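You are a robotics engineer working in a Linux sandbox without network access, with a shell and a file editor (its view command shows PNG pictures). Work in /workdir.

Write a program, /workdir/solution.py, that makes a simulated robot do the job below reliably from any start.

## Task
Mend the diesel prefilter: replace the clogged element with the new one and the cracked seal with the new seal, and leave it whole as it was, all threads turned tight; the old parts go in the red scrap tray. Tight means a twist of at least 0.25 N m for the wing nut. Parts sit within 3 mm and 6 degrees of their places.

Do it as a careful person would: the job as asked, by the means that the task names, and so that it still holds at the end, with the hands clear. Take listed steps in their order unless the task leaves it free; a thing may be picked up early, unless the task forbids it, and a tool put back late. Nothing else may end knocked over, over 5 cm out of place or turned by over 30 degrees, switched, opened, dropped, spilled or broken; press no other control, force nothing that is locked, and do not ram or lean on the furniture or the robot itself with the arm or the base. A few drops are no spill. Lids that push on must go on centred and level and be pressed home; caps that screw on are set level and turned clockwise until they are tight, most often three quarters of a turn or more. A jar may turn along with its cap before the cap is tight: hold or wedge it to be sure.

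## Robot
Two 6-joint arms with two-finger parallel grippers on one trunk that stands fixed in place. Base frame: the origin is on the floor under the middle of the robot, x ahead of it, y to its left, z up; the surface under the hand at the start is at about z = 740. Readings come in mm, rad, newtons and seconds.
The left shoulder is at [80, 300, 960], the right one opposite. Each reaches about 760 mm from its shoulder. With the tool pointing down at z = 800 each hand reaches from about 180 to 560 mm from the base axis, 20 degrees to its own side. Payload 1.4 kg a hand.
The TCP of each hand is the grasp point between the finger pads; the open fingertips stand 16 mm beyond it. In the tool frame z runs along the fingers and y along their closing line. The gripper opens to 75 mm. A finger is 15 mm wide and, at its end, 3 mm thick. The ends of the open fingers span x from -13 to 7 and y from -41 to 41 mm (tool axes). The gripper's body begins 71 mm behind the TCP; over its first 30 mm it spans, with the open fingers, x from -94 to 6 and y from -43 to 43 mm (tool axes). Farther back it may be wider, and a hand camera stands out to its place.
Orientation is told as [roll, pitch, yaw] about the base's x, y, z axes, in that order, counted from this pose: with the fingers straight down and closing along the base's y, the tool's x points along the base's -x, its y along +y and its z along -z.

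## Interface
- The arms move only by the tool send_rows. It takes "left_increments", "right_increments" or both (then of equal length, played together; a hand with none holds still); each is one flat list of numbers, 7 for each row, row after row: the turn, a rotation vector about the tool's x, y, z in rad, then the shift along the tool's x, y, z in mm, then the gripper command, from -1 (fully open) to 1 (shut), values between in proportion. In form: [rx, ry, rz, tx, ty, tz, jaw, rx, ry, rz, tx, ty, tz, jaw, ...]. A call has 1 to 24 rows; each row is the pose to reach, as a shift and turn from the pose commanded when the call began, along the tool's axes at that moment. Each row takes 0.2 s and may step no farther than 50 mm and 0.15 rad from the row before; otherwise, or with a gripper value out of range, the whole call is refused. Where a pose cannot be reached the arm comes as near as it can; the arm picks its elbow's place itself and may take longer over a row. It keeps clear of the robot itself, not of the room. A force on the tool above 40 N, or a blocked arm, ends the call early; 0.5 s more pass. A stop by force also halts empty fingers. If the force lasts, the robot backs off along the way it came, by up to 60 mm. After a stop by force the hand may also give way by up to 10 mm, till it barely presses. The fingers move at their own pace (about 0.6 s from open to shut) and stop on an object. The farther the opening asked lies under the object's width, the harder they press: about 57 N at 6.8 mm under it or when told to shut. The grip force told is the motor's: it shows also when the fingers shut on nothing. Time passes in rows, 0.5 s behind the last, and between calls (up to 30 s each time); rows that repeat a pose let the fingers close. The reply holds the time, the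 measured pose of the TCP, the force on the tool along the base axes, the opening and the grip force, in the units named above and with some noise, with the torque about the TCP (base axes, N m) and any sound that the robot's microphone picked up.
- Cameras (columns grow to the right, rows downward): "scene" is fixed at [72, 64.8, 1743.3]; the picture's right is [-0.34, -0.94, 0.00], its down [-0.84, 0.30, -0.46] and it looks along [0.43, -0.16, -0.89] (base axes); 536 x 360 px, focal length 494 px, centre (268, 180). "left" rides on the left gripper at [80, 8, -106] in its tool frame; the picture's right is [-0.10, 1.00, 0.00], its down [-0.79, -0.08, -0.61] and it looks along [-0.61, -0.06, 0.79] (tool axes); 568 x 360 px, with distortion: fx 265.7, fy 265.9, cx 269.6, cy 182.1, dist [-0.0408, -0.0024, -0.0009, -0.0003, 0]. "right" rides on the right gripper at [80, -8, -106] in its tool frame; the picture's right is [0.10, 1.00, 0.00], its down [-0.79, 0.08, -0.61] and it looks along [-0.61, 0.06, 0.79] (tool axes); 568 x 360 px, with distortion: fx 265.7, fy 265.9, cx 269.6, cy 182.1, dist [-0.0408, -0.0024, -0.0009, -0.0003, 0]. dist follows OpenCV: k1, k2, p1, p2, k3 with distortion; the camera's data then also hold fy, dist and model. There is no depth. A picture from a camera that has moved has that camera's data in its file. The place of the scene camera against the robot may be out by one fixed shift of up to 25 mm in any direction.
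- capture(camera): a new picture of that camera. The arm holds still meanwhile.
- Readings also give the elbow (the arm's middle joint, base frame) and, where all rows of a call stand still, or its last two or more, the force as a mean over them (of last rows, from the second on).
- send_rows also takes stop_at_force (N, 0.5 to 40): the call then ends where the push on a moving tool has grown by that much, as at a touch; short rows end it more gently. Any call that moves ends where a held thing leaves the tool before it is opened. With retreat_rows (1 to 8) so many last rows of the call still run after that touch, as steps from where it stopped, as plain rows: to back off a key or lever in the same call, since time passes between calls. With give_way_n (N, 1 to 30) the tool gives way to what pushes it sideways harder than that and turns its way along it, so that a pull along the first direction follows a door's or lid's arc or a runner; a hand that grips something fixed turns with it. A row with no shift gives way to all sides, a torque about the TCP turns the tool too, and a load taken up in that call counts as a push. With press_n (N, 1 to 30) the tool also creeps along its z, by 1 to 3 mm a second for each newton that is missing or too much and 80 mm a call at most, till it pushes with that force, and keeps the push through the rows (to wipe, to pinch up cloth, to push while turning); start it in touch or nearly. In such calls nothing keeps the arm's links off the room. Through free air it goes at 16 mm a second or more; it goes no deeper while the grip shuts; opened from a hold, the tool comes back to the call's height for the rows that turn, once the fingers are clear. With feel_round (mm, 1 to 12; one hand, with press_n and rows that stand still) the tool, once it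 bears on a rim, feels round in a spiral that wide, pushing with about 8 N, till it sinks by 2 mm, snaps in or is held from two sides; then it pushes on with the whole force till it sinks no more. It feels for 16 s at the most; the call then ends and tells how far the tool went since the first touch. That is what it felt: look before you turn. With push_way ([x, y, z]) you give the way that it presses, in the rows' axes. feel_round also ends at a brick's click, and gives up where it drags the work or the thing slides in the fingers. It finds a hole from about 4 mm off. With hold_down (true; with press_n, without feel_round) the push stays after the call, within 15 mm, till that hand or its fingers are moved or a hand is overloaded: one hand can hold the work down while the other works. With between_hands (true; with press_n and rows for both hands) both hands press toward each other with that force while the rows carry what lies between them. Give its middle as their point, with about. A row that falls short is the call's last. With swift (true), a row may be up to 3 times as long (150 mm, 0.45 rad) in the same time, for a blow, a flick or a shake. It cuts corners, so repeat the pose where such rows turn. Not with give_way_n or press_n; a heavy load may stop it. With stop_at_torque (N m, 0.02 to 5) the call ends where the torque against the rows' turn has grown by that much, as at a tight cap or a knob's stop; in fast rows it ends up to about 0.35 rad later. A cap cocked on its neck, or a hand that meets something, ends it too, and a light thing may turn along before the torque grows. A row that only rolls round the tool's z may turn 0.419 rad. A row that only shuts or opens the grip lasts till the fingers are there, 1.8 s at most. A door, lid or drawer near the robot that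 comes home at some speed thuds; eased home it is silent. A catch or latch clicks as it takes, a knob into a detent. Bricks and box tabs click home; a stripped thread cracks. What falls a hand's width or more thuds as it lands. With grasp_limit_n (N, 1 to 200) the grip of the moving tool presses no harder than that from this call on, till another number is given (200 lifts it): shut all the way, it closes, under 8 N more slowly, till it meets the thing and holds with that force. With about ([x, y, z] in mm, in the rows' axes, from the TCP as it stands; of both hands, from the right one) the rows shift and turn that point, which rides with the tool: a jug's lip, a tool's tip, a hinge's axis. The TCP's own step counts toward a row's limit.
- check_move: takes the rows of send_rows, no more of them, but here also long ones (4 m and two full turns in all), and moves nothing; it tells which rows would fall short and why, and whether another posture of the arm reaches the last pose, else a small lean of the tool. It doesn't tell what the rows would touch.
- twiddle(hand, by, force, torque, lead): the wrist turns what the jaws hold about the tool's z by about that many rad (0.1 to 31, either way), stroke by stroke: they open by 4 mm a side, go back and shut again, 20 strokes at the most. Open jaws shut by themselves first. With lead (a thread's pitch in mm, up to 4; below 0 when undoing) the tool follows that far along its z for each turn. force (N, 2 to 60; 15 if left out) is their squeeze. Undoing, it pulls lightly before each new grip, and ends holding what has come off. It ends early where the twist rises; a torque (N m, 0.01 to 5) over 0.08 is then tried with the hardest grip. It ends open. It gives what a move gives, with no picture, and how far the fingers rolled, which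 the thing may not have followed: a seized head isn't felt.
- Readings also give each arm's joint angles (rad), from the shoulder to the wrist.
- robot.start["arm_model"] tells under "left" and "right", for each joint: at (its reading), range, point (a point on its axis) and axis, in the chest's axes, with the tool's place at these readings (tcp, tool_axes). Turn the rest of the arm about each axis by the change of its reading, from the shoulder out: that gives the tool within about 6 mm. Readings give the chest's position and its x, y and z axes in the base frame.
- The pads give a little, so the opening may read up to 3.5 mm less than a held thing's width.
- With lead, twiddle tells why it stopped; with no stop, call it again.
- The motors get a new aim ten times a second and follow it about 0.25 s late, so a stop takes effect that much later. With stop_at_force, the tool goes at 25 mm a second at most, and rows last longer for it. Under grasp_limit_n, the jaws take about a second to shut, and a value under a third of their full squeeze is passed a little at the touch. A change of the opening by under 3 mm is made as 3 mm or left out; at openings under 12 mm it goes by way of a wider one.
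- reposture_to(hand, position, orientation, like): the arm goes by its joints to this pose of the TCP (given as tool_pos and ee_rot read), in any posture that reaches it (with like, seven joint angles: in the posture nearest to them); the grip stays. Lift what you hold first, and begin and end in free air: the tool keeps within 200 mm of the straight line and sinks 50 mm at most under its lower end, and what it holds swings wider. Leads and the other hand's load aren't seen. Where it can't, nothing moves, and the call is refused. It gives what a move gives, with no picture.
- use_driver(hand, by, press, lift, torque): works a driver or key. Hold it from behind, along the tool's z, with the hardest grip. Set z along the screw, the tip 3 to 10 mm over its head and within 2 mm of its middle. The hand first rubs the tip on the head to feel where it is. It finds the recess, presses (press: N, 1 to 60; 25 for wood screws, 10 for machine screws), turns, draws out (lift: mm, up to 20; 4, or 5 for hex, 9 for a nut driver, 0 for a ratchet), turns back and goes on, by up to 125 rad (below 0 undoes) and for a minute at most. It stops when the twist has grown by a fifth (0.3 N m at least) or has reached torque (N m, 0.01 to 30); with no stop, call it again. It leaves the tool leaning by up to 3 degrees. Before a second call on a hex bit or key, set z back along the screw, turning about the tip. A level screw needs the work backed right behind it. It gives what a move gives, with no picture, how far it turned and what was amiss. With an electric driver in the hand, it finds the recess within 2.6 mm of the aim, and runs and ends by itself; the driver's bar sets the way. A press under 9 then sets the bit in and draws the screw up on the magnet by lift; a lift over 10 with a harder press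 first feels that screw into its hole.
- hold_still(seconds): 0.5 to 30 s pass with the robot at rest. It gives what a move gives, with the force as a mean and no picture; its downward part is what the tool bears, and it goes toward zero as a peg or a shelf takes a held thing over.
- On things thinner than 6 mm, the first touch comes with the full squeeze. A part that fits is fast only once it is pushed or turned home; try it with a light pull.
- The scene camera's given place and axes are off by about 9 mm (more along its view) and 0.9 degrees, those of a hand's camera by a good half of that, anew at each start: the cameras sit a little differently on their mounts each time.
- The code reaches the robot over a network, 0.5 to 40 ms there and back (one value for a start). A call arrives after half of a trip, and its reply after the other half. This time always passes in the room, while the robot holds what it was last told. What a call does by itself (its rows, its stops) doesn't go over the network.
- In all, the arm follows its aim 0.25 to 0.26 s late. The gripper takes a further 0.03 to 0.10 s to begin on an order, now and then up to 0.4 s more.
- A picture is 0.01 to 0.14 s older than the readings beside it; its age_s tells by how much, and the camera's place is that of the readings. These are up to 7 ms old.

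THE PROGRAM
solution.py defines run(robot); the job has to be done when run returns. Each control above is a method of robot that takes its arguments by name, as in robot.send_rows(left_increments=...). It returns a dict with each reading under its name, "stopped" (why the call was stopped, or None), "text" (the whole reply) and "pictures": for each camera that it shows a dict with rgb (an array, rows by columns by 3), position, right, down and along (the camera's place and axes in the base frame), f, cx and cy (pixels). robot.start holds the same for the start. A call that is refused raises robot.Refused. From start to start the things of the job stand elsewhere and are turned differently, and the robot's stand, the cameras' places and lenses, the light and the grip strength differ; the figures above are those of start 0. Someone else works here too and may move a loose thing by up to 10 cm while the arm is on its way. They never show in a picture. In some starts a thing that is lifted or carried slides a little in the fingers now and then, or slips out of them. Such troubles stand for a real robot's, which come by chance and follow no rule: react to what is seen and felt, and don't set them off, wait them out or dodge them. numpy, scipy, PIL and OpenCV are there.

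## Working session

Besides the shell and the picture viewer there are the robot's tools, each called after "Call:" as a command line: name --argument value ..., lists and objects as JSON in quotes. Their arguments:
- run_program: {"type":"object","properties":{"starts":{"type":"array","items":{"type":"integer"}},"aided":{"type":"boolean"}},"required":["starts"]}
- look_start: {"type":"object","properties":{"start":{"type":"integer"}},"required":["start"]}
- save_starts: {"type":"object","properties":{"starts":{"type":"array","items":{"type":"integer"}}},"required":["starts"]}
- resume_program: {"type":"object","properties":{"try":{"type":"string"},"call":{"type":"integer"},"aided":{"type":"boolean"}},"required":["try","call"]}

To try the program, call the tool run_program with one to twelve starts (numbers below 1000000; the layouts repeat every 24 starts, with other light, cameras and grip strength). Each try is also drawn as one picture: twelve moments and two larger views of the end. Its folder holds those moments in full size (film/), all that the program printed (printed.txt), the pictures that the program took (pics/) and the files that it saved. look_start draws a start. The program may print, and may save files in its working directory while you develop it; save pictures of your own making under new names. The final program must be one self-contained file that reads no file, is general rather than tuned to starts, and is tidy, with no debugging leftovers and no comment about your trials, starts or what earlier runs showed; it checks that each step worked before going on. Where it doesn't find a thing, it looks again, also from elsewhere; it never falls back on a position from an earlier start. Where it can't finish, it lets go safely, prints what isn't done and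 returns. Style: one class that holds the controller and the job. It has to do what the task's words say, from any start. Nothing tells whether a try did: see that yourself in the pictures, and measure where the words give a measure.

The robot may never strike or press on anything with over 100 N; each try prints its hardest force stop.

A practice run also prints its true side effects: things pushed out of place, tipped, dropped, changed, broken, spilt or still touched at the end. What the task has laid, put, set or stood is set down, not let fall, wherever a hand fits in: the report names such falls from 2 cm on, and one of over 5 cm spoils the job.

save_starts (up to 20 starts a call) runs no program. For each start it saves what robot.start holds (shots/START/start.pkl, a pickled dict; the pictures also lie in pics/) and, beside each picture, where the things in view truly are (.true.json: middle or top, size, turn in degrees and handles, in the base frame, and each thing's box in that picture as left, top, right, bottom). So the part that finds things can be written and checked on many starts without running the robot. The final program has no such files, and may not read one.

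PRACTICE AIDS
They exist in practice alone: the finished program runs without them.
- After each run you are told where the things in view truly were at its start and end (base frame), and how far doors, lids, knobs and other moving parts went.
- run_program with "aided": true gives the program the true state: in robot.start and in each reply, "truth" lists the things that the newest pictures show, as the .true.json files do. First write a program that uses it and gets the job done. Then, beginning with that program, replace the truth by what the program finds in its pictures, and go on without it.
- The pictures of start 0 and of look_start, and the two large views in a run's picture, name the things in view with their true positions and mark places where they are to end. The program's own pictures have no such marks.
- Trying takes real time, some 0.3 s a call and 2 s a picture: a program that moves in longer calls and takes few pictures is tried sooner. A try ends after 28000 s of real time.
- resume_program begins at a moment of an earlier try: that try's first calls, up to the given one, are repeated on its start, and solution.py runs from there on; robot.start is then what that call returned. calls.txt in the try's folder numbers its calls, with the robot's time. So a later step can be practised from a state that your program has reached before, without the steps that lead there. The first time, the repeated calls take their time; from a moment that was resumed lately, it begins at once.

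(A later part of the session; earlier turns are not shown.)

```bash
cd /workdir && cat src/27_grips.py src/30_class.py
```

```text
# ---------------------------------------------------------------- the grips

@dataclass
class Grip:
    """A way to hold a part: the tool's pose in the part's axes, and how the fingers are set.

    In a backed grip the fingertips ride on what the part lies on. A makeshift grip only serves
    to stand a fallen part up, or to bring it to where there is more room.
    """

    tool: np.ndarray
    gape: float
    width: float
    force: float
    cost: float = 0.0
    backed: bool = False
    makeshift: bool = False


def across(height, pad, tilts, *fingers, heading=0.0, makeshift=False, backed=False):
    """Grips across a part, with a point of the pads on its axis at this height."""
    return [Grip(tool_pose(height * Z, heading, tilt) @ shifted(np.negative(pad)), *fingers,
                 0 if makeshift else 8 * abs(tilt + 0.3), backed, makeshift) for tilt in tilts]


def by_the_ends(length, depth):
    """Grips on the two ends of a part that lies on its side."""
    return [Grip(shifted(length / 2 * Z) @ turned(Y, -np.pi / 2) @ tool_pose(-depth * Z, heading),
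                 min(length + 20, OPEN), length, 20, makeshift=True)
            for heading in (np.pi / 2, -np.pi / 2)]


def by_the_wall(*leans):
    """Grips on a ring's wall: leaning outward, or upright where the ring is backed from below."""
    grips = []
    for heading in (np.pi / 2, -np.pi / 2):
        for outward, (cost, tilt) in product(leans, enumerate((0, -0.3, 0.25, -0.5, 0.5))):
            leaning = WALL @ turned(Y, -outward) @ tool_pose([0, 0, 0], heading, tilt) @ shifted([1, 0, -11])
            grips.append(Grip(leaning, 17, 7.5, 25, cost + 60 * (outward - leans[0])))
        for tilt in (-0.38, -0.48):
            upright = WALL @ tool_pose([0, 0, 0], heading, tilt) @ shifted([3.5, 0, -14])
            grips.append(Grip(upright, 18, 6.3, 25, 3, backed=True))
    return grips


BEAM_FRONT, BEAM_TOP, MAST, OTHER_ARM = 150.0, 865.0, 80.0, 285.0
NUT_GAPE, NUT_SPAN, NUT_PINCH, NUT_SQUEEZE = 57, 44.8, 41, 38
STROKE = np.pi + 0.015  # half a turn, and the wrist's lost motion
ASKEW, FORK = 0.4, 10
WALL = shifted([-SEAL_RADIUS, 0, 3])
SPINS = np.arange(24) * np.pi / 12
TILTS = (-0.3, -0.1, 0.1, 0.3, 0.55, 0.8)
SIDE_TILTS = (0.9, 1.05, 1.2, 1.35, 1.57, 1.9, -0.6, -0.8, -1.05, -1.3, -1.57, -1.9)
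ELEMENT_GRIPS = (across(46, (-2, 0, 5), TILTS, 60, 39.5, 20) + by_the_ends(60, -5)
                 + across(46, (-2, 0, 5), SIDE_TILTS, 60, 39.5, 20, makeshift=True))
GRIPS = {
    "nut": (across(16.5, (-2, 0, 5), TILTS, 58, NUT_SPAN, 30) + by_the_ends(14, -10)
            + across(16.5, (-3, 0, 7.5), SIDE_TILTS, 58, 44.2, 20, makeshift=True, backed=True)
            + across(8, (-1, 0, 11), TILTS, 40, 17.3, 20, heading=np.pi / 2, makeshift=True)),
    "bowl": (across(72, (-2, 0, 5), TILTS, OPEN, 54.6, 25)
             + across(72, (-2, 0, 5), SIDE_TILTS, OPEN, 54.6, 25, makeshift=True)
             + across(45, (-2, 0, 5), (1.3, -1.3), OPEN, 54.6, 25, makeshift=True)
             + across(22, (-2, 0, 5), (1.8, -1.8), OPEN, 54.6, 25, makeshift=True)),
    "collar": (across(13, (-1, 0, 11), TILTS, 45, 22.8, 20)
               + across(13, (-1, 0, 11), (1.3, 1.42, 1.57), 45, 22.8, 20, makeshift=True)
               + across(1.5, (-1, 0, 10), (1.9, -1.9, 2.55, 2.8), 50, 33, 15, makeshift=True)),
    "old element": ELEMENT_GRIPS,
    "new element": ELEMENT_GRIPS,
    "old seal": by_the_wall(0.42, 0.5, 0.65),
    "new seal": by_the_wall(0.65),
}
# On the way down the stud: at which heights of its foot a part meets a narrow spot, and with
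# which of its own heights; then the height at which it is let go.
GATES = {
    "new seal": ([(66, 0)], 63.5),
    "new element": ([(STUD_TOP, 0)], SEATS["new element"]),
    "collar": ([(STUD_TOP, 0)], SEATS["collar"]),
    "bowl": ([(125, 0), (75, 86)], SEATS["bowl"]),
    "nut": ([(STUD_TOP, 0)], NUT_FREE),
}


class Setback(Exception):
    """A step did not work out and has to be done again."""


# ---------------------------------------------------------------- the arms' errors
# What is estimated for each arm, as slices of one vector, and how well it is known beforehand.

OFFSETS, SAG, PLAY, MOUNT, STAND = (slice(6 * i, 6 * i + 6) for i in range(5))
USUAL_ERRORS = np.zeros(30)
USUAL_ERRORS[PLAY] = np.array([-0.18, -0.02, 0, 0, -0.09, -0.03]) * DEGREE
ERROR_SIZES = np.r_[
    np.full(6, 2.2 * DEGREE),
    np.array([0.01, 0.8, 0.8, 0.8, 0.8, 0.01]) * DEGREE,
    np.array([0.1, 0.05, 0.05, 0.05, 0.08, 0.08]) * DEGREE,
    3.5, 3.5, 7, np.full(3, 0.35 * DEGREE),
    20, 20, 15, 1.2 * DEGREE, 1.2 * DEGREE, 3 * DEGREE]
JOINT_SLACK = np.array([0.06, 0.04, 0.04, 0.06, 0.06, 0.06]) * DEGREE
STIFFNESS = np.array([80, 75, 75, 10, 10, 10]) * 1e3
LAG = np.array([3, 6.5, 5, 4.7, 5, 4]) * 1e-3
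DRIFT = np.repeat([3, 0.02], 3)
LONGEST_ROW = np.array([49, 0.147])


class PrefilterMender:
    """The controller of both arms, what they see, and the job itself."""

    def __init__(self, robot):
        self.robot = robot
        self.reading = robot.start
        self.arms = [self.build_arm(name) for name in HANDS]
        self.things, self.surveys, self.last_seen, self.setbacks = {}, [], None, 0
        self.random = np.random.default_rng(0)

    # ------------------------------------------------------------ kinematics

    def build_arm(self, name):
        """An arm's link lengths, joint ranges and state, from the model in the first reading."""
        model, used = self.reading["arm_model"][name], [0, 1, 3, 4, 5, 6]
        chest = np.array(self.reading["chest position"])
        points, axes = np.array(model["point"])[used] + chest, np.array(model["axis"])[used]
        tool = frame(Rotation.from_matrix(np.transpose(model["tool_axes"])).as_rotvec(),
                     model["tcp"] + chest)
        shoulder = np.r_[points[0, :2], points[1, 2]]
        wrist = points[5] + axes[5] * ((points[4] - points[5]) @ axes[5])
        arm = SimpleNamespace(
            name=name, side=np.sign(shoulder[1]), shoulder=shoulder,
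            links=np.linalg.norm(np.diff([shoulder, *points[1:4], wrist], axis=0), axis=1),
            wrist=carry(np.linalg.inv(tool), wrist)[0], limits=None,
            errors=USUAL_ERRORS.copy(), doubt=np.diag(ERROR_SIZES ** 2),
            sightings=[], finger_sightings=[], play=np.zeros(6), slack=np.zeros(6), trimmed=np.zeros(6),
            gain=np.ones(3, np.float32), width=OPEN, at_home=False, load=None, grip=None, hold=None)
        joints = self.inverse(arm, tool)[0]
        own_axes = gap(tool, self.forward(arm, joints + 0.1 * np.eye(6)))[:, 3:] @ tool[:3, :3].T
        sense = np.sign((own_axes * axes).sum(1))
        room = np.array(model["range"])[used].T - np.array(model["at"])[used]
        arm.limits = np.sort(joints + sense * room, axis=0)
        arm.aim = self.read_pose(arm)
        arm.joints = arm.goal = self.inverse(arm, arm.aim)[0]
        picture = self.reading["pictures"][name]
        axes = np.c_[picture["right"], picture["down"], picture["along"]]
        camera = frame(Rotation.from_matrix(axes).as_rotvec(), picture["position"])
        arm.mount = np.linalg.inv(arm.aim) @ camera
        return arm

    def read(self, arm, what):
        return np.array(self.reading[f"{arm.name}_{what}"], float)

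    def opening(self, arm):
        return float(self.read(arm, "opening"))

    def read_pose(self, arm):
        turn = Rotation.from_euler("xyz", self.read(arm, "ee_rot")).as_rotvec()
        return frame(turn, self.read(arm, "tool_pos")) @ turned(Y, np.pi)

    @staticmethod
    def forward(arm, joints):
        """The tool's pose at these joint angles, for a faultless arm."""
        pitches = np.cumsum(joints[..., 1:4], -1)
        out = arm.links[0] + np.sin(pitches) @ arm.links[1:]
        up = np.cos(pitches) @ arm.links[1:]
        return (frame(np.multiply.outer(joints[..., 0], Z), arm.shoulder)
                @ frame(np.multiply.outer(pitches[..., 2], Y), np.stack([out, 0 * out, up], -1))
                @ turned(X, joints[..., 4]) @ turned(Z, joints[..., 5]) @ shifted(-arm.wrist))

    @staticmethod
    def inverse(arm, pose):
        """Joint angles for a pose, and the angle left to the nearest limit (negative: no reach)."""
        wrist = carry(pose, arm.wrist)[..., 0, :] - arm.shoulder
        swing = bearing(wrist)
        local = turned(Z, -swing) @ pose
        pitch = np.arctan2(local[..., 0, 2], local[..., 2, 2]) % (2 * np.pi)
        inset, upper, fore, hand = arm.links
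        out = np.hypot(wrist[..., 0], wrist[..., 1]) - inset - hand * np.sin(pitch)
        up = wrist[..., 2] - hand * np.cos(pitch)
        stretch = (out ** 2 + up ** 2 - upper ** 2 - fore ** 2) / (2 * upper * fore)
        elbow = np.arccos(np.clip(stretch, -1, 1))
        lift = np.arctan2(out, up) - np.arctan2(fore * np.sin(elbow), upper + fore * np.cos(elbow))
        joints = np.stack([swing, lift, elbow, pitch - lift - elbow,
                           -np.arcsin(np.clip(local[..., 1, 2], -1, 1)),
                           np.arctan2(local[..., 1, 0], local[..., 1, 1])], -1)
        if arm.limits is None:
            return joints, None
        room = np.minimum(joints - arm.limits[0], arm.limits[1] - joints).min(-1)
        return joints, np.minimum(room, elbow - 0.3)

    @staticmethod
    def joint_errors(errors, joints, play):
        """How far the joints truly stand from their readings: offset, sag and play."""
        upper, fore, hand = np.moveaxis(np.sin(np.cumsum(joints[..., 1:4], -1)), -1, 0)
        weight = np.stack([0 * hand, 0.55 * upper + 0.4 * fore + 0.1 * hand, fore + 0.3 * hand,
                           hand, np.sin(joints[..., 4]), 0 * hand], -1)
        return errors[OFFSETS] + errors[SAG] * weight + errors[PLAY] * play

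    @staticmethod
    def stand(arm, errors):
        return shifted(arm.shoulder) @ step(errors[STAND]) @ shifted(-arm.shoulder)

    def true_pose(self, arm, errors, joints, play):
        true_joints = joints + self.joint_errors(errors, joints, play)
        return self.stand(arm, errors) @ self.forward(arm, true_joints)

    def tool(self, arm):
        """Where the tool truly is."""
        return self.true_pose(arm, arm.errors, arm.joints + arm.slack, arm.play)

    def solve(self, arm, pose):
        """The joint readings at which the tool truly has this pose, and the room to the limits."""
        true_joints, room = self.inverse(arm, np.linalg.inv(self.stand(arm, arm.errors)) @ pose)
        joints = true_joints
        for _ in range(2):
            joints = true_joints - self.joint_errors(arm.errors, joints, arm.play)
        joints = joints - arm.slack
        spare = np.minimum(joints - arm.limits[0], arm.limits[1] - joints).min(-1)
        return joints, np.minimum(np.minimum(spare, joints[..., 2] - 0.3), room)

    # ------------------------------------------------------------ moving

    def note(self, reply):
        """Take in a reply's readings."""
        self.reading = reply
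        for arm in self.arms:
            joints = self.inverse(arm, self.read_pose(arm))[0]
            self.track(arm, joints)

    @staticmethod
    def track(arm, joints):
        """Follow on which side each joint's play is taken up."""
        moved = joints - arm.joints
        arm.play = np.clip(arm.play + moved / 0.004, -1, 1)
        arm.slack = arm.slack * np.exp(-np.abs(moved).max() / 0.5)
        arm.joints = joints

    def send(self, arm, path, widths=None, **options):
        """Play a path of joint angles, one row each. Returns why it was stopped, or None.

        Each joint's aim runs ahead by as much as friction makes the joint trail it.
        """
        path = np.atleast_2d(path)
        widths = np.broadcast_to(arm.width if widths is None else widths, len(path))
        ahead, aims = np.zeros(6), []
        for before, joints in zip(np.vstack([arm.goal, path]), path):
            ahead = np.clip(ahead + (joints - before) / 0.003, -1, 1)
            aims.append(joints + LAG * ahead)
        poses = self.forward(arm, np.array(aims))
        if np.allclose(path, arm.goal, atol=1e-7):
            poses[:] = arm.aim
        lead = gap(arm.aim, poses[0])
        extra = int((np.linalg.norm(lead.reshape(2, 3), axis=1) / LONGEST_ROW).max()
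                    / (3 if "swift" in options else 1))
        poses = np.r_[arm.aim @ step(np.outer(np.linspace(0, 1, extra + 2)[1:], lead)), poses[1:]]
        path, widths = (np.r_[values[[0] * extra], values] for values in (path, widths))
        for first in range(0, len(poses), 24):
            part = slice(first, first + 24)
            rows = gap(arm.aim, poses[part])
            rows = np.c_[rows[:, 3:], rows[:, :3], np.clip(1 - 2 * widths[part] / OPEN, -1, 1)]
            self.reading = self.robot.send_rows(
                **{f"{arm.name}_increments": rows.round(7).ravel().tolist()}, **options)
            arm.aim, arm.goal, arm.width = poses[part][-1], path[part][-1], widths[part][-1]
            stopped = self.reading["stopped"]
            if "out of reach" in self.reading["text"]:
                stopped = stopped or "out of reach"
            if stopped:
                self.take_over(arm, self.reading)
            else:
                if np.abs(path[part] - arm.joints).max() > 0.05:
                    miss = self.inverse(arm, self.read_pose(arm))[0] - arm.goal
                    for joints in path[part]:
                        self.track(arm, joints + miss)
                self.note(self.reading)
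            if arm.load and ("left the tool" in (stopped or "") or self.opening(arm) < 2.5):
                name, arm.load, self.last_seen = arm.load, None, (self.tool(arm) @ arm.hold)[:3, 3]
                raise Setback(f"the {name} has slipped out of the fingers")
            if stopped:
                return stopped
        return None

    def take_over(self, arm, reply):
        """Go on from where a stopped call has left the arm."""
        self.note(reply)
        arm.aim, arm.goal, arm.trimmed = self.read_pose(arm), arm.joints, np.zeros(6)

    def trim(self, arm):
        """Put most of what the hand is off its path down to drift, as far as drift can go."""
        miss = gap(self.forward(arm, arm.goal), self.read_pose(arm))
        size = np.linalg.norm(miss / DRIFT)
        total = arm.trimmed + miss * size ** 2 / (1 + size ** 2)
        self.retrim(arm, total / max(1, np.linalg.norm(total / DRIFT) / 2.3))

    @staticmethod
    def retrim(arm, total):
        arm.aim, arm.trimmed, arm.goal = arm.aim @ step(total - arm.trimmed), total, arm.joints

    def goal_tool(self, arm):
        """Where the tool would truly be if it followed its path exactly."""
        return self.true_pose(arm, arm.errors, arm.goal + arm.slack, arm.play)

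    def paced(self, arm, corners, pace, turn=0.115):
        """Rows along a path of joint angles, none longer than the pace."""
        corners = np.vstack([arm.goal, corners])
        fine = np.vstack([corners[:1]] + [np.linspace(a, b, 13)[1:]
                                          for a, b in zip(corners, corners[1:])])
        poses = self.forward(arm, fine)
        steps = np.linalg.norm(gap(poses[:-1], poses[1:]).reshape(-1, 2, 3), axis=2)
        return self.rows_by_time(fine, (steps / (pace, turn)).max(1))

    @staticmethod
    def rows_by_time(path, durations):
        time = np.r_[0, np.cumsum(durations + 1e-9)]
        moments = np.linspace(0, time[-1], int(np.ceil(time[-1])) + 1)[1:]
        return np.transpose([np.interp(moments, time, column) for column in path.T])

    def glide(self, arm, goal, pace=20.0, rest=0, **options):
        """Move the tool in a straight line."""
        start = self.goal_tool(arm)
        poses = start @ step(np.outer(np.linspace(0, 1, 9)[1:], gap(start, goal)))
        path = self.paced(arm, self.solve(arm, poses)[0], pace)
        return self.send(arm, np.vstack([path] + [path[-1:]] * rest), **options)

    def settle(self, arm, goal, aside, point=(0, 0, 0), height=3.5, tries=6):
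        """Nudge the arm until a point on the tool is no farther aside of its goal than this.

        The last millimetres are made with the wrist, whose friction counts least.
        """
        for attempt in range(tries + 1):
            self.trim(arm)
            tool = self.tool(arm)
            miss = (carry(goal, point) - carry(tool, point))[0]
            near = abs(miss[2]) < height and np.linalg.norm(gap(tool, goal)[3:]) < 0.025
            if near and np.hypot(*miss[:2]) < aside:
                return True
            if attempt == tries:
                return False
            joints = self.solve(arm, goal)[0]
            if near and np.hypot(*miss[:2]) < 3.5:
                bends = 0.01 * np.eye(6)[3:5]
                bent = self.true_pose(arm, arm.errors, arm.joints + arm.slack + bends, arm.play)
                ways = carry(bent, point)[:, 0] - carry(tool, point)
                joints = arm.joints + np.linalg.solve(ways[:, :2].T, miss[:2]) @ bends
            self.send(arm, self.paced(arm, joints, 20))

    def bearing_down(self, arm, pose, force):
        """The joints' aim at which the soft arm, held at this pose, pushes straight down."""
        joints = self.solve(arm, pose)[0]
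        rise = (self.forward(arm, joints + 1e-4 * np.eye(6)) - self.forward(arm, joints))[:, 2, 3]
        return joints - force * rise / 1e-4 / STIFFNESS

    def jaws(self, arm, width, rows=2, **options):
        """Open or shut the fingers where the hand stands. Returns the opening reached."""
        self.send(arm, np.tile(arm.goal, (rows, 1)), width, **options)
        return self.opening(arm)
```

```bash
cd /workdir && cat src/40_vision.py
```

```text
    # ------------------------------------------------------------ seeing

    def look(self, arm):
        """A picture of this arm's camera, its colours set by the wood of the bench."""
        picture = self.robot.capture(camera=arm.name)["pictures"][arm.name]
        image = cv2.GaussianBlur(np.asarray(picture["rgb"], np.float32), (0, 0), 0.6)
        red, blue = self.tints(image)
        wood = (red > 0.12) & (red < 0.5) & (blue < -0.2) & (blue > -0.7) & (image[..., 0] > 60)
        if wood.mean() > 0.05:
            arm.gain = np.float32([163, 125, 86]) / np.median(image[wood], axis=0)
        image = image * arm.gain
        red, blue = self.tints(image)
        view = SimpleNamespace(arm=arm, lens=picture, colours=None, opening=self.opening(arm),
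                               image=np.dstack([image, 25 * red - 50 * blue]),
                               joints=arm.joints, play=arm.play, slack=arm.slack)
        view.clear = self.clear_of_fingers(view)
        return view

    @staticmethod
    def tints(image):
        logs = np.log(image[..., :3] + 10)
        return logs[..., 0] - logs[..., 1], logs[..., 2] - logs[..., 1]

    def colours(self, view):
        """For each colour and pixel: 1 where it is that colour, -1 where not, 0 where unknown."""
        if view.colours is None:
            red, blue = self.tints(view.image)
            light = view.image[..., :3].mean(2)
            grey = (0.24 - np.hypot(red - 0.02, blue + 0.02)) / 0.06
            wood = np.minimum((1 - np.hypot((red - 0.29) / 0.2, (blue + 0.38) / 0.2)) / 0.25,
                              (light - 55) / 15)
            maps = np.clip([
                wood, grey, np.minimum(grey, (light - 125) / 25),
                np.minimum(grey, (30 - np.abs(light - 55)) / 12), (36 - view.image[..., 0]) / 10,
                np.minimum(red - 0.58, blue + 0.38) / 0.1,
                np.minimum((blue - 0.25) / 0.1, (light - 42) / 10),
                np.minimum(-0.15 - red, -0.15 - blue) / 0.1,
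                (-0.62 - blue) / 0.08, (-0.43 - blue) / 0.06], -1, 1)
            maps = np.array([cv2.GaussianBlur(layer, (0, 0), 1.0) for layer in maps])
            view.colours = np.pad(maps * view.clear, ((0, 0), (1, 1), (1, 1)))
        return view.colours

    def view_tool(self, view):
        return self.true_pose(view.arm, view.arm.errors, view.joints + view.slack, view.play)

    def camera(self, view):
        return self.view_tool(view) @ view.arm.mount @ step(view.arm.errors[MOUNT])

    @staticmethod
    def project(view, points):
        """Pixels of points given in the camera's axes."""
        lens = view.lens
        depth = np.maximum(points[..., 2], 0.6 * np.hypot(points[..., 0], points[..., 1]) + 1e-6)
        x, y = points[..., 0] / depth, points[..., 1] / depth
        k1, k2, p1, p2, k3 = lens["dist"]
        square = x * x + y * y
        scale = 1 + square * (k1 + square * (k2 + square * k3))
        column = lens["f"] * (x * scale + 2 * p1 * x * y + p2 * (square + 2 * x * x))
        row = lens["fy"] * (y * scale + 2 * p2 * x * y + p1 * (square + 2 * y * y))
        return np.stack([column + lens["cx"] - 0.5, row + lens["cy"] - 0.5], -1)

    def clear_of_fingers(self, view):
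        """The pixels that the gripper leaves free."""
        to_camera = np.linalg.inv(view.arm.mount @ step(view.arm.errors[MOUNT]))
        finger = np.r_[[(7, 31, -73), (7, 25, -55)], FINGER_OUTLINE, [(-90, 2, -71)]]
        outlines = [(finger + Y * view.opening / 2) * (1, side, 1) for side in (1, -1)]
        outlines.append([(7, -62, -69), (7, 62, -69), (7, 62, -130), (7, -62, -130)])
        covered = np.zeros(view.image.shape[:2], np.uint8)
        for outline in outlines:
            pixels = self.project(view, carry(to_camera, outline))
            cv2.fillPoly(covered, [np.round(pixels).astype(np.int32)], 1)
        covered[[0, -1]] = covered[:, [0, -1]] = 1
        return cv2.dilate(covered, np.ones((7, 7), np.uint8)) == 0

    def in_sight(self, view, points, but=()):
        """Which points the camera sees past the fingers and past the known things."""
        camera = self.camera(view)
        pixels = self.project(view, carry(np.linalg.inv(camera), points))
        pixels = np.clip(np.round(pixels), 0, np.array(view.clear.shape[::-1]) - 1).astype(int)
        held = {view.arm.load: self.view_tool(view) @ view.arm.hold} if view.arm.load else {}
        in_tool = np.abs(carry(np.linalg.inv(self.view_tool(view)), points))
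        between_fingers = (in_tool < (35, view.opening / 2 + 1, 35)).all(1) & (view.opening > 22)
        clear = view.clear[pixels[:, 1], pixels[:, 0]] | between_fingers
        return clear & ~self.hidden(camera[:3, 3], points, but, held)

    def hidden(self, eye, points, but=(), held=()):
        """Which points the known things hide from the eye."""
        hidden = np.zeros(len(points), bool)
        for name, pose in {**self.things, **dict(held)}.items():
            if name not in but:
                local = carry(np.linalg.inv(pose), np.r_[points, [eye]])
                for solid in SHAPES[name].cylinders:
                    hidden |= behind(local[:-1], local[-1], solid, 1.5) & ~self.touches(local[:-1], solid)
                    hidden |= behind(local[:-1], local[-1], solid, -0.7)
        return hidden

    @staticmethod
    def touches(points, solid):
        x, y, radius, foot, top = solid
        return ((np.hypot(points[:, 0] - x, points[:, 1] - y) < radius + 2)
                & (points[:, 2] > foot - 2) & (points[:, 2] < top + 2))

    def visible_edges(self, view, name, pose):
        """A thing's edges that this view can show, in the thing's axes."""
        eye = carry(np.linalg.inv(pose), self.camera(view)[:3, 3])[0]
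        edges = SHAPES[name].edges(eye)
        seen = self.in_sight(view, carry(pose, edges[:, :3]), but=[name])
        for solid in SHAPES[name].cylinders:
            seen &= ~behind(edges[:, :3], eye, solid, -0.7)
        return edges[seen]

    def trace(self, view, relative, edges, reach):
        """Search across each edge. Returns the pixels found, their normals, and which count."""
        pixels = self.project(view, carry(relative, edges[:, :3]))
        along = unit(self.project(view, carry(relative, edges[:, :3] + 0.1 * edges[:, 3:6]))
                     - pixels)
        normals = along[:, ::-1] * (-1, 1)
        offsets = np.arange(-reach - 1, reach + 1.01, 0.25)
        across = pixels[:, None] + offsets[:, None] * normals[:, None]
        profile = sum(cv2.remap(view.image, np.float32(across + k * along[:, None]), None,
                                cv2.INTER_LINEAR, borderMode=cv2.BORDER_REPLICATE)
                      for k in (-1, 0, 1)) / 3
        slope, offsets = (profile[:, 6:] - profile[:, :-6]) / 1.5, offsets[3:-3]
        strength = np.where(edges[:, 6:].any(1)[:, None], (slope * edges[:, None, 6:]).sum(2),
                            np.linalg.norm(slope, axis=2) / np.sqrt(3))
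        before, at, after = strength[:, :-2], strength[:, 1:-1], strength[:, 2:]
        merit = at * (at >= before) * (at >= after) * np.exp(-0.5 * (offsets[1:-1] / reach) ** 2)
        best = np.arange(len(edges)), merit.argmax(1)
        fine = (before - after)[best] / (2 * (before - 2 * at + after)[best] - 1e-9)
        found = offsets[1:-1][best[1]] + 0.25 * np.clip(fine, -1, 1)
        return pixels + found[:, None] * normals, normals, merit[best] > 3

    def align(self, view, edges_of, expected, doubt, start, reaches=(5, 3, 2, 1.5)):
        """Fit a pose to the edges in the view, given where it is expected and how surely.

        Returns the pose, the share and number of edges that match, and what the picture
        alone tells: an information matrix and its pull away from the fitted pose.
        """
        pose, prior, to_camera = start, np.linalg.inv(doubt), np.linalg.inv(self.camera(view))
        for reach in reaches:
            edges, relative = edges_of(pose), to_camera @ pose
            if len(edges) < 6:
                return SimpleNamespace(pose=start, share=0, count=0)
            pixels, normals, found = self.trace(view, relative, edges, reach)
            trials = relative @ step(np.r_[np.zeros((1, 6)), 1e-4 * np.eye(6)])
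            misses = ((self.project(view, carry(trials, edges[:, :3])) - pixels) * normals).sum(2)
            miss, slope = misses[0], (misses[1:] - misses[0]).T / 1e-4
            change, back = np.zeros(6), gap(pose, expected)
            for scale in np.geomspace(reach, reach / 4, 6):
                weighted = slope.T * 1.5 * found / (1 + ((miss + slope @ change) / scale) ** 2)
                change = np.linalg.solve(weighted @ slope + prior, prior @ back - weighted @ miss)
            pose, miss = pose @ step(change), miss + slope @ change
        matched = found & (np.abs(miss) < 0.9)
        return SimpleNamespace(pose=pose, share=matched.mean(), count=matched.sum(),
                               information=weighted @ slope, pull=-weighted @ miss)

    def likeness(self, view, patches, poses):
        """How well the colours in the view suit each pose, from -1 to 1."""
        total = np.zeros(len(poses))
        for first in range(0, len(poses), 4000):
            relative = np.linalg.inv(self.camera(view)) @ poses[first:first + 4000]
            points = carry(relative, patches[:, :3])
            normals = patches[:, 3:6] @ np.swapaxes(relative[:, :3, :3], 1, 2)
            maps = self.colours(view)
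            pixels = np.clip(self.project(view, points) + 1.5, 0,
                             np.array(maps.shape[:0:-1]) - 1).astype(int)
            slant = (normals * unit(points)).sum(2)
            weights = patches[:, 7] * (slant >= patches[:, 8]) * (slant <= patches[:, 9])
            values = maps[patches[:, 6].astype(int), pixels[..., 1], pixels[..., 0]]
            total[first:first + 4000] = (values * weights).sum(1) / np.abs(weights).sum(1)
        return total

    def home_in(self, view, patches, pose, doubt):
        """The pose near this one that suits the colours best, by narrowing random trials."""
        mean, cloud, prior = np.zeros(6), doubt, np.linalg.inv(doubt)
        for _ in range(7):
            trials = mean + self.random.normal(size=(600, 6)) @ np.linalg.cholesky(cloud).T
            trials[0] = mean
            merit = (self.likeness(view, patches, pose @ step(trials))
                     - 0.004 * ((trials @ prior) * trials).sum(1))
            best = trials[np.argsort(-merit)[:30]]
            mean, cloud = best[:10].mean(0), np.cov(best.T) + 0.002 * doubt
        return pose @ step(mean)

    # ------------------------------------------------------------ calibrating

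    def sight_fingers(self, view):
        """Measure from the open fingers how the camera sits on the hand."""
        arm, tool, edges = view.arm, self.view_tool(view), finger_edges(view.opening)
        swings = gap(np.eye(4), arm.mount @ step(np.diag(ERROR_SIZES[MOUNT]))
                     @ np.linalg.inv(arm.mount))
        starts = [(0, 0, 0)] if arm.finger_sightings else product((-1.2, 0, 1.2), repeat=3)
        fits = [self.align(view, lambda _: edges, tool, swings.T @ swings,
                           tool @ step(np.array(start) @ swings[:3]), (12, 7, 4, 2, 1.5))
                for start in starts]
        fit = max(fits, key=lambda fit: fit.share)
        if fit.share > 0.7:
            arm.finger_sightings.append(self.sighting(view, fit, spread(0.1, 0.001)))
            self.calibrate(arm)
            view.clear = self.clear_of_fingers(view)

    def sighting(self, view, fit, slack):
        """What a fit tells about the arm: a pose seen from the camera, and its weight."""
        doubt = np.linalg.inv(fit.information + np.linalg.inv(spread(30, 0.3)))
        seen = np.linalg.inv(self.camera(view)) @ fit.pose
        return SimpleNamespace(joints=view.joints, play=view.play, seen=seen,
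                               bias=doubt @ fit.pull,
                               weight=np.linalg.inv(np.linalg.cholesky(doubt + slack)))

    def head_miss(self, arm, errors, joints, play, seen):
        """How far from its place the head appears with these errors."""
        camera = self.true_pose(arm, errors, joints, play) @ arm.mount @ step(errors[MOUNT])
        return gap(self.things["head"], camera @ seen)

    def calibrate(self, arm):
        """Estimate the arm's errors from all sightings of the head and of the fingers."""
        def stacked(sightings, field):
            return np.array([getattr(sighting, field) for sighting in sightings])

        def misses(errors):
            rows = [gap(np.eye(4), arm.mount @ step(errors[MOUNT]) @ sighting.seen)
                    for sighting in arm.finger_sightings]
            if arm.sightings:
                rows += list(self.head_miss(arm, errors, *(
                    stacked(arm.sightings, field) for field in ("joints", "play", "seen"))))
            return np.einsum("nij,nj->ni", weights, rows + biases)

        everything = arm.finger_sightings + arm.sightings
        weights, biases = stacked(everything, "weight"), stacked(everything, "bias")
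        for attempt in range(3):
            miss = misses(arm.errors)
            trust = np.repeat(1 / (1 + (miss ** 2).sum(1) / 20 * (attempt > 0)), 6)
            slope = np.transpose([(misses(arm.errors + 1e-3 * nudge) - miss).ravel() / 1e-3
                                  for nudge in np.diag(ERROR_SIZES)])
            doubt = np.linalg.inv(slope.T @ (slope * trust[:, None]) + np.eye(30))
            pull = slope.T @ (trust * miss.ravel()) + (arm.errors - USUAL_ERRORS) / ERROR_SIZES
            arm.errors = arm.errors - ERROR_SIZES * (doubt @ pull)
        arm.doubt = doubt * np.outer(ERROR_SIZES, ERROR_SIZES)

    def sight_head(self, view, stack=("head",), start=None):
        """Fix the camera's place by the filter's head, and by parts that sit centred on it."""
        arm, head = view.arm, self.things["head"]

        def edges_of(pose):
            known = dict(self.things)
            moved = pose @ np.linalg.inv(head)
            self.things = {name: moved @ place for name, place in known.items()}
            edges = [self.visible_edges(view, name, self.things[name])
                     + SEATS.get(name, 0) * np.eye(10)[2] for name in stack]
            self.things = known
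            return np.concatenate(edges)

        seen = np.linalg.inv(self.camera(view)) @ head
        joints = view.joints + view.slack
        by_errors = np.transpose([self.head_miss(arm, arm.errors + nudge, joints, view.play, seen)
                                  for nudge in 1e-5 * np.eye(30)]) / 1e-5
        by_slack = self.head_miss(arm, arm.errors, joints + np.diag(JOINT_SLACK), view.play, seen).T
        doubt = by_errors @ arm.doubt @ by_errors.T + 6 * by_slack @ by_slack.T + spread(0.3, 0.001)
        if start is None:
            patches = np.concatenate([SHAPES[name].patches + SEATS.get(name, 0) * np.eye(10)[2]
                                      for name in stack])
            vague = np.trace(doubt[:3, :3]) > 4 ** 2
            start = self.home_in(view, patches, head, doubt) if vague else head
        fit = self.align(view, edges_of, head, doubt, start, (7, 5, 3, 2, 1.5))
        if fit.share < 0.6 or fit.count < 45:
            return False
        sighting = self.sighting(view, fit, by_slack @ by_slack.T)
        arm.sightings.append(sighting)
        self.calibrate(arm)
        miss = self.head_miss(arm, arm.errors, view.joints, view.play, sighting.seen)
        miss = sighting.weight.T @ sighting.weight @ (miss + sighting.bias)
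        view.slack = -JOINT_SLACK * (by_slack.T @ miss)
        if view.joints is arm.joints:
            arm.slack = view.slack
        return True

    def seat(self, name):
        return self.things["head"] @ shifted(SEATS[name] * Z)
```

```bash
cd /workdir && cat src/45_find.py
```

```text
    # ------------------------------------------------------------ finding

    def recognise(self, view, name, pose, doubt, start=None):
        """Fit a thing that is expected near a pose, first by its colours and then by its edges."""
        patches = SHAPES[name].looks(pose)
        if start is None:
            start = self.home_in(view, patches, pose, doubt)
        ray = np.r_[SHAPES[name].size_error * (np.linalg.inv(pose) @ self.camera(view))[:3, 3], 0, 0, 0]
        apparent = doubt + np.outer(ray, ray)
        fit = self.align(view, lambda pose: self.visible_edges(view, name, pose), pose, apparent, start)
        fit.likeness = self.likeness(view, patches, fit.pose[None])[0]
        change = gap(pose, fit.pose)
        pull = np.linalg.solve(apparent, change)
        fit.pose = pose @ step(doubt @ pull)
        fit.merit = fit.likeness / 2 + fit.share * fit.count / (fit.count + 8) - 0.004 * change @ pull
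        fit.sure = fit.likeness > 0.25 and fit.share > 0.6 and fit.count > 30
        fit.likely = fit.sure or (fit.likeness > 0.5 and fit.merit > 0.66)
        return fit

    @staticmethod
    def best(fits):
        return max(fits, key=lambda fit: fit.merit, default=None)

    def unexplained(self, view, name):
        """The view without the colours of those known things that look like this one."""
        free = np.ones(view.clear.shape, np.uint8)
        for other, pose in self.things.items():
            if other != name and SHAPES[name].colour in SHAPES[other].patches[:, 6]:
                for hull in SHAPES[other].hulls:
                    pixels = self.project(view, carry(np.linalg.inv(self.camera(view)) @ pose, hull))
                    cv2.fillConvexPoly(free, cv2.convexHull(np.round(pixels).astype(np.int32)), 0)
        return SimpleNamespace(**{**vars(view), "colours": self.colours(view) * np.pad(free, 1)})

    def ground(self, name):
        """The points on which a thing may lie: on the bench, the filter's plate or the tray."""
        stride = SHAPES[name].stride
        places = grid(np.arange(150, 800, stride), np.arange(-620, 620, stride), [BENCH])
        if "leaflet" in self.things and name != "leaflet":
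            x, y, _ = carry(np.linalg.inv(self.things["leaflet"] @ LEAFLET_FACE), places).T
            places = places[(x < -10) | (np.abs(y) > 220 + x)]
        for base in {"head", "tray"} & set(self.things) if name in GRIPS else ():
            middle, half = SHAPES[base].boxes[0]
            local = carry(np.linalg.inv(self.things[base] @ middle), places)
            places[(np.abs(local) < half)[:, :2].all(1), 2] += middle[2, 3] + half[2]
        return places

    def search(self, view, name):
        """Fits of a thing at the places on the bench where the view has its colours."""
        view = view if name == "head" else self.unexplained(view, name)
        shape, to_camera = SHAPES[name], np.linalg.inv(self.camera(view))
        unlike = np.uint8(self.colours(view)[shape.colour] < 0.2)
        away = cv2.distanceTransform(unlike, cv2.DIST_L2, 3) / view.lens["f"]
        places, fits = self.ground(name), []
        for rest in shape.rests:
            middle = carry(rest, shape.middle)[0]
            points = carry(to_camera, places + middle * Z)
            pixels = (self.project(view, points) + 1.5).astype(int)
            inside = ((pixels > 0) & (pixels < np.array(away.shape[::-1]) - 1)).all(1)
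            near = away[tuple(pixels[inside].T[::-1])] * points[inside, 2] < shape.hollow
            period = shape.symmetry if abs(rest[2, 2]) > 0.99 else 2 * np.pi
            yaws = np.arange(0, period + 1e-9, shape.yaw_stride)
            poses = (shifted(places[inside][near])[:, None] @ turned(Z, yaws)
                     @ shifted(middle * (-1, -1, 0)) @ rest).reshape(-1, 4, 4)
            merit = self.likeness(view, shape.looks(rest), poses)
            for _ in range(5):
                if not len(merit) or merit.max() < 0.15:
                    break
                pose = poses[merit.argmax()]
                merit[np.linalg.norm(poses[:, :3, 3] - pose[:3, 3], axis=1) < 5 * shape.stride] = -1
                doubt = spread((8, 8, 3 if lean(rest) < 1 else 1),
                               (0.015, 0.015, 0.2 if period else 0.001), pose)
                if not view.arm.sightings:
                    doubt = spread(8, (0.05, 0.05, 0.1))
                fits.append(self.recognise(view, name, pose, doubt))
        return [fit for fit in fits if fit.likely]

    def spot(self, views, name):
        """Search whole views for a thing, and note its place. Returns whether it was found."""
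        fit = self.best([fit for view in views for fit in self.search(view, name)])
        if fit:
            self.things[name] = fit.pose
        return fit is not None

    def measure(self, view, name):
        """Measure a thing afresh, close to where it was last seen. Returns whether it is there."""
        pose, shape = self.things[name], SHAPES[name]
        yaw = 0.1 if shape.symmetry or abs(pose[2, 2]) < 0.9 else 0.001
        height = 6 if name in RINGS else 0.5 if self.fallen(name) else 2
        fit = self.recognise(view, name, pose, spread((6, 6, height), (0.01, 0.01, yaw), pose))
        if name in GRIPS and fit.share < 0.85 and not (self.fallen(name) and fit.sure):
            askew = self.recognise(view, name, pose, spread(8, (0.25, 0.25, yaw), pose))
            fit = askew if askew.sure and askew.merit > fit.merit + 0.12 else fit
        there = fit.likely if self.fallen(name) or name in ("tray", "old seal") else fit.sure
        if there:
            self.things[name] = fit.pose
        return there

    def ring_on_spigot(self, view, name, way, tilt, rise):
        """Fit a ring that leans this way on the spigot: the more it leans, the farther aside it hangs."""
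        tilt = min(tilt, HANGING[0][-1])
        aside, lowest, highest = (np.interp(tilt, HANGING[0], values) for values in HANGING[1:])
        pose = (frame(way * Z, self.seat(name)[:3, 3] + (np.clip(rise, lowest, highest) + 3) * Z)
                @ frame(tilt * Y, aside * X) @ shifted(-3 * Z))
        doubt = spread((0.7 + tilt, 0.7 + 2 * tilt, 2.5 - 2.5 * tilt), (0.06 + tilt / 10, 0.07, 0.001))
        fit = self.recognise(view, name, pose, doubt)
        core = carry(np.linalg.inv(self.things["head"]) @ fit.pose, circle(SEAL_RADIUS, 3, 24))
        fit.merit -= 0.2 * min(lean(fit.pose), 0.3) + 0.08 * max(0, -distance(SHAPES["head"], core).min())
        return fit

    def measure_on_stud(self, view, name):
        """Measure a part that has the stud through it. Returns whether it is there."""
        seat = self.seat(name)
        if name in RINGS:
            fits = [self.ring_on_spigot(view, name, *trial) for trial in [
                *product([0], [0], [0, 5, 10]), *product(SPINS[::3], [0.3], [8]), *product(SPINS[::2], [0.66], [6])]]
            fit = self.best(self.ring_on_spigot(view, name, bearing(fit.pose[:3, 2]), lean(fit.pose),
                                                (fit.pose - seat)[2, 3])
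                            for fit in sorted(fits, key=lambda fit: fit.merit)[-3:])
        else:
            doubt = spread((0.8, 0.8, 2), (0.01, 0.01, 0.001))
            if name == "nut":
                doubt = spread((0.8, 0.8, 4), (0.015, 0.015, 0.25))
                fit = self.best(self.recognise(view, name, seat @ frame(yaw * Z, 4 * Z), doubt)
                                for yaw in SPINS[:12:2])
                seat = frame(bearing(fit.pose[:3, 0]) * Z, seat[:3, 3])
            fit = self.best(self.recognise(view, name, pose, doubt, pose)
                            for pose in seat @ shifted(np.outer(range(0, 21, 4), Z)))
        there = fit.share > 0.55 and fit.count > 12 and fit.likeness > 0.05
        if not there and name not in RINGS:
            doubt = spread((4, 4, 5), (0.15, 0.15, 0.25))
            fit = self.best(self.recognise(view, name, seat @ frame(yaw * Z, 12 * Z), doubt)
                            for yaw in SPINS[:12:2])
            there = fit.sure
        if there:
            self.things[name] = fit.pose
        return there

    def measure_rest(self, view):
        """Find the wooden rest by its edges, and so tell whether the new seal lies on it."""
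        def at_height(height):
            ray = (seal - self.camera(view))[:3, 3]
            return shifted(ray * (BENCH + height - seal[2, 3]) / ray[2]) @ seal

        seal = self.things["new seal"]
        poses = shifted(at_height(12)[:3, 3] - 12 * Z) @ turned(Z, np.arange(0, np.pi, 0.15))
        if "rest" in self.things:
            poses = np.r_[poses, shifted(grid(*[range(-18, 19, 6)] * 2, [0])) @ self.things["rest"]]
        doubt = spread((3, 3, 0.5), (0.005, 0.005, 0.08))
        fit = max((self.recognise(view, "rest", pose, doubt, pose) for pose in poses),
                  key=lambda fit: fit.count)
        if fit.share > 0.6 and fit.count > 25:
            self.things["rest"] = fit.pose
        on_rest = "rest" in self.things and np.linalg.norm(self.middle("rest") - seal[:3, 3]) < 35
        if lean(seal) < 0.1 and abs(seal[2, 3] - BENCH - 12 * on_rest) < 7:
            self.things["new seal"] = at_height(12 * on_rest)

    def middle(self, name):
        return carry(self.things[name], SHAPES[name].middle)[0]

    def fallen(self, name):
        return bool(lean(self.things[name]) > 0.4) and name not in RINGS

    def on_stud(self, name):
        return np.hypot(*(self.middle(name) - self.things["head"][:3, 3])[:2]) < 20

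    def review(self, view, but=()):
        """Check that the loose things in view still lie where they did. Returns whether all do."""
        unmoved = True
        for name in list(self.things):
            if name in ("head", "rest", *but) or self.on_stud(name):
                continue
            pose = self.things[name]
            patches = SHAPES[name].looks(pose)
            if self.in_sight(view, carry(pose, patches[:, :3]), but=[name]).mean() < 0.85:
                continue
            near = self.home_in(view, patches, pose, spread(5, 0.02))
            if self.likeness(view, patches, near[None])[0] < 0.2 and self.spot([view], name):
                unmoved &= np.linalg.norm(gap(pose, self.things[name])[:3]) < 12
        return unmoved

    def look_at(self, point, name=None, distance=140, side=0.0):
        """A picture of a point from a free place, by the arm that has the better one."""
        turns, tilts = grid(np.arange(-4, 5) * 0.4, [-0.3, -0.05, 0.2, 0.45, 0.7]).T
        choices = []
        for arm, farther in product(self.fit_arms(), (0, 60)):
            poses = (tool_pose(point, bearing(point - arm.shoulder) + turns, tilts)
                     @ shifted(-(distance + farther) * Z))
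            cost = self.strain(arm, poses[:, None], OPEN, margin=20)
            cost += (turns - side) ** 2 + 4 * (tilts - 0.2) ** 2 + farther / 60 + 1.5 * arm.at_home
            around_it = point + circle(25, 0, 8)
            for index in np.flatnonzero(np.isfinite(cost)):
                eye = (poses[index] @ arm.mount)[:3, 3]
                cost[index] += 8 * self.hidden(eye, around_it, but=[name]).mean()
            choices.append((cost.min(), arm, poses[cost.argmin()]))
        cost, arm, pose = min(choices, key=lambda choice: choice[0])
        if not np.isfinite(cost):
            raise Setback("no camera can be brought over the place")
        self.travel(arm, pose, OPEN)
        return self.look_round(arm)

    def look_round(self, arm):
        """A picture with the hand at rest, tied to the filter's head if that is near."""
        self.jaws(arm, arm.width, 1)
        view = self.look(arm)
        if np.hypot(*(self.tool(arm) - self.things["head"])[:2, 3]) < 120:
            self.sight_head(view)
        return view

    def confirm(self, name):
        """Take a close look at a thing, from one side after another. Returns whether it is there."""
        for side in (0, 1.2, -1.2):
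            view = self.look_at(self.middle(name), name, side=side)
            if self.fallen(name):
                self.spot([view], name)
            if self.on_stud(name):
                if self.measure_on_stud(view, name):
                    return True
            elif self.measure(view, name):
                if name == "new seal":
                    self.measure_rest(view)
                self.review(view, but=[name])
                return True
            else:
                self.spot([view], name)
        self.last_seen = self.middle(name)
        del self.things[name]
        return False

    def locate(self, name):
        """Find a thing: where it was last seen, else on the stud, else anywhere on the bench."""
        if name in self.things and self.confirm(name):
            return
        if name in SEATS and np.hypot(*(self.last_seen - self.things["head"][:3, 3])[:2]) < 40 * (1 + self.setbacks):
            for side in (0, 1.2, -1.2) if name in RINGS else (0,):
                view = self.look_at(carry(self.seat(name), SHAPES[name].middle)[0], name, side=side)
                if self.measure_on_stud(view, name) or self.spot([view], name) and self.confirm(name):
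                    return
        places = grid([270, 480], [-400, -140, 140, 400], [BENCH])
        places = places[np.argsort(np.linalg.norm(places - self.last_seen, axis=1))]
        for side, place in [*product([0], places), *product([1.2, -1.2], places[:3])]:
            with suppress(Setback):
                if self.spot([self.look_at(place, None, 230, side)], name) and self.confirm(name):
                    return
        raise Setback(f"the {name} is nowhere to be seen")
```

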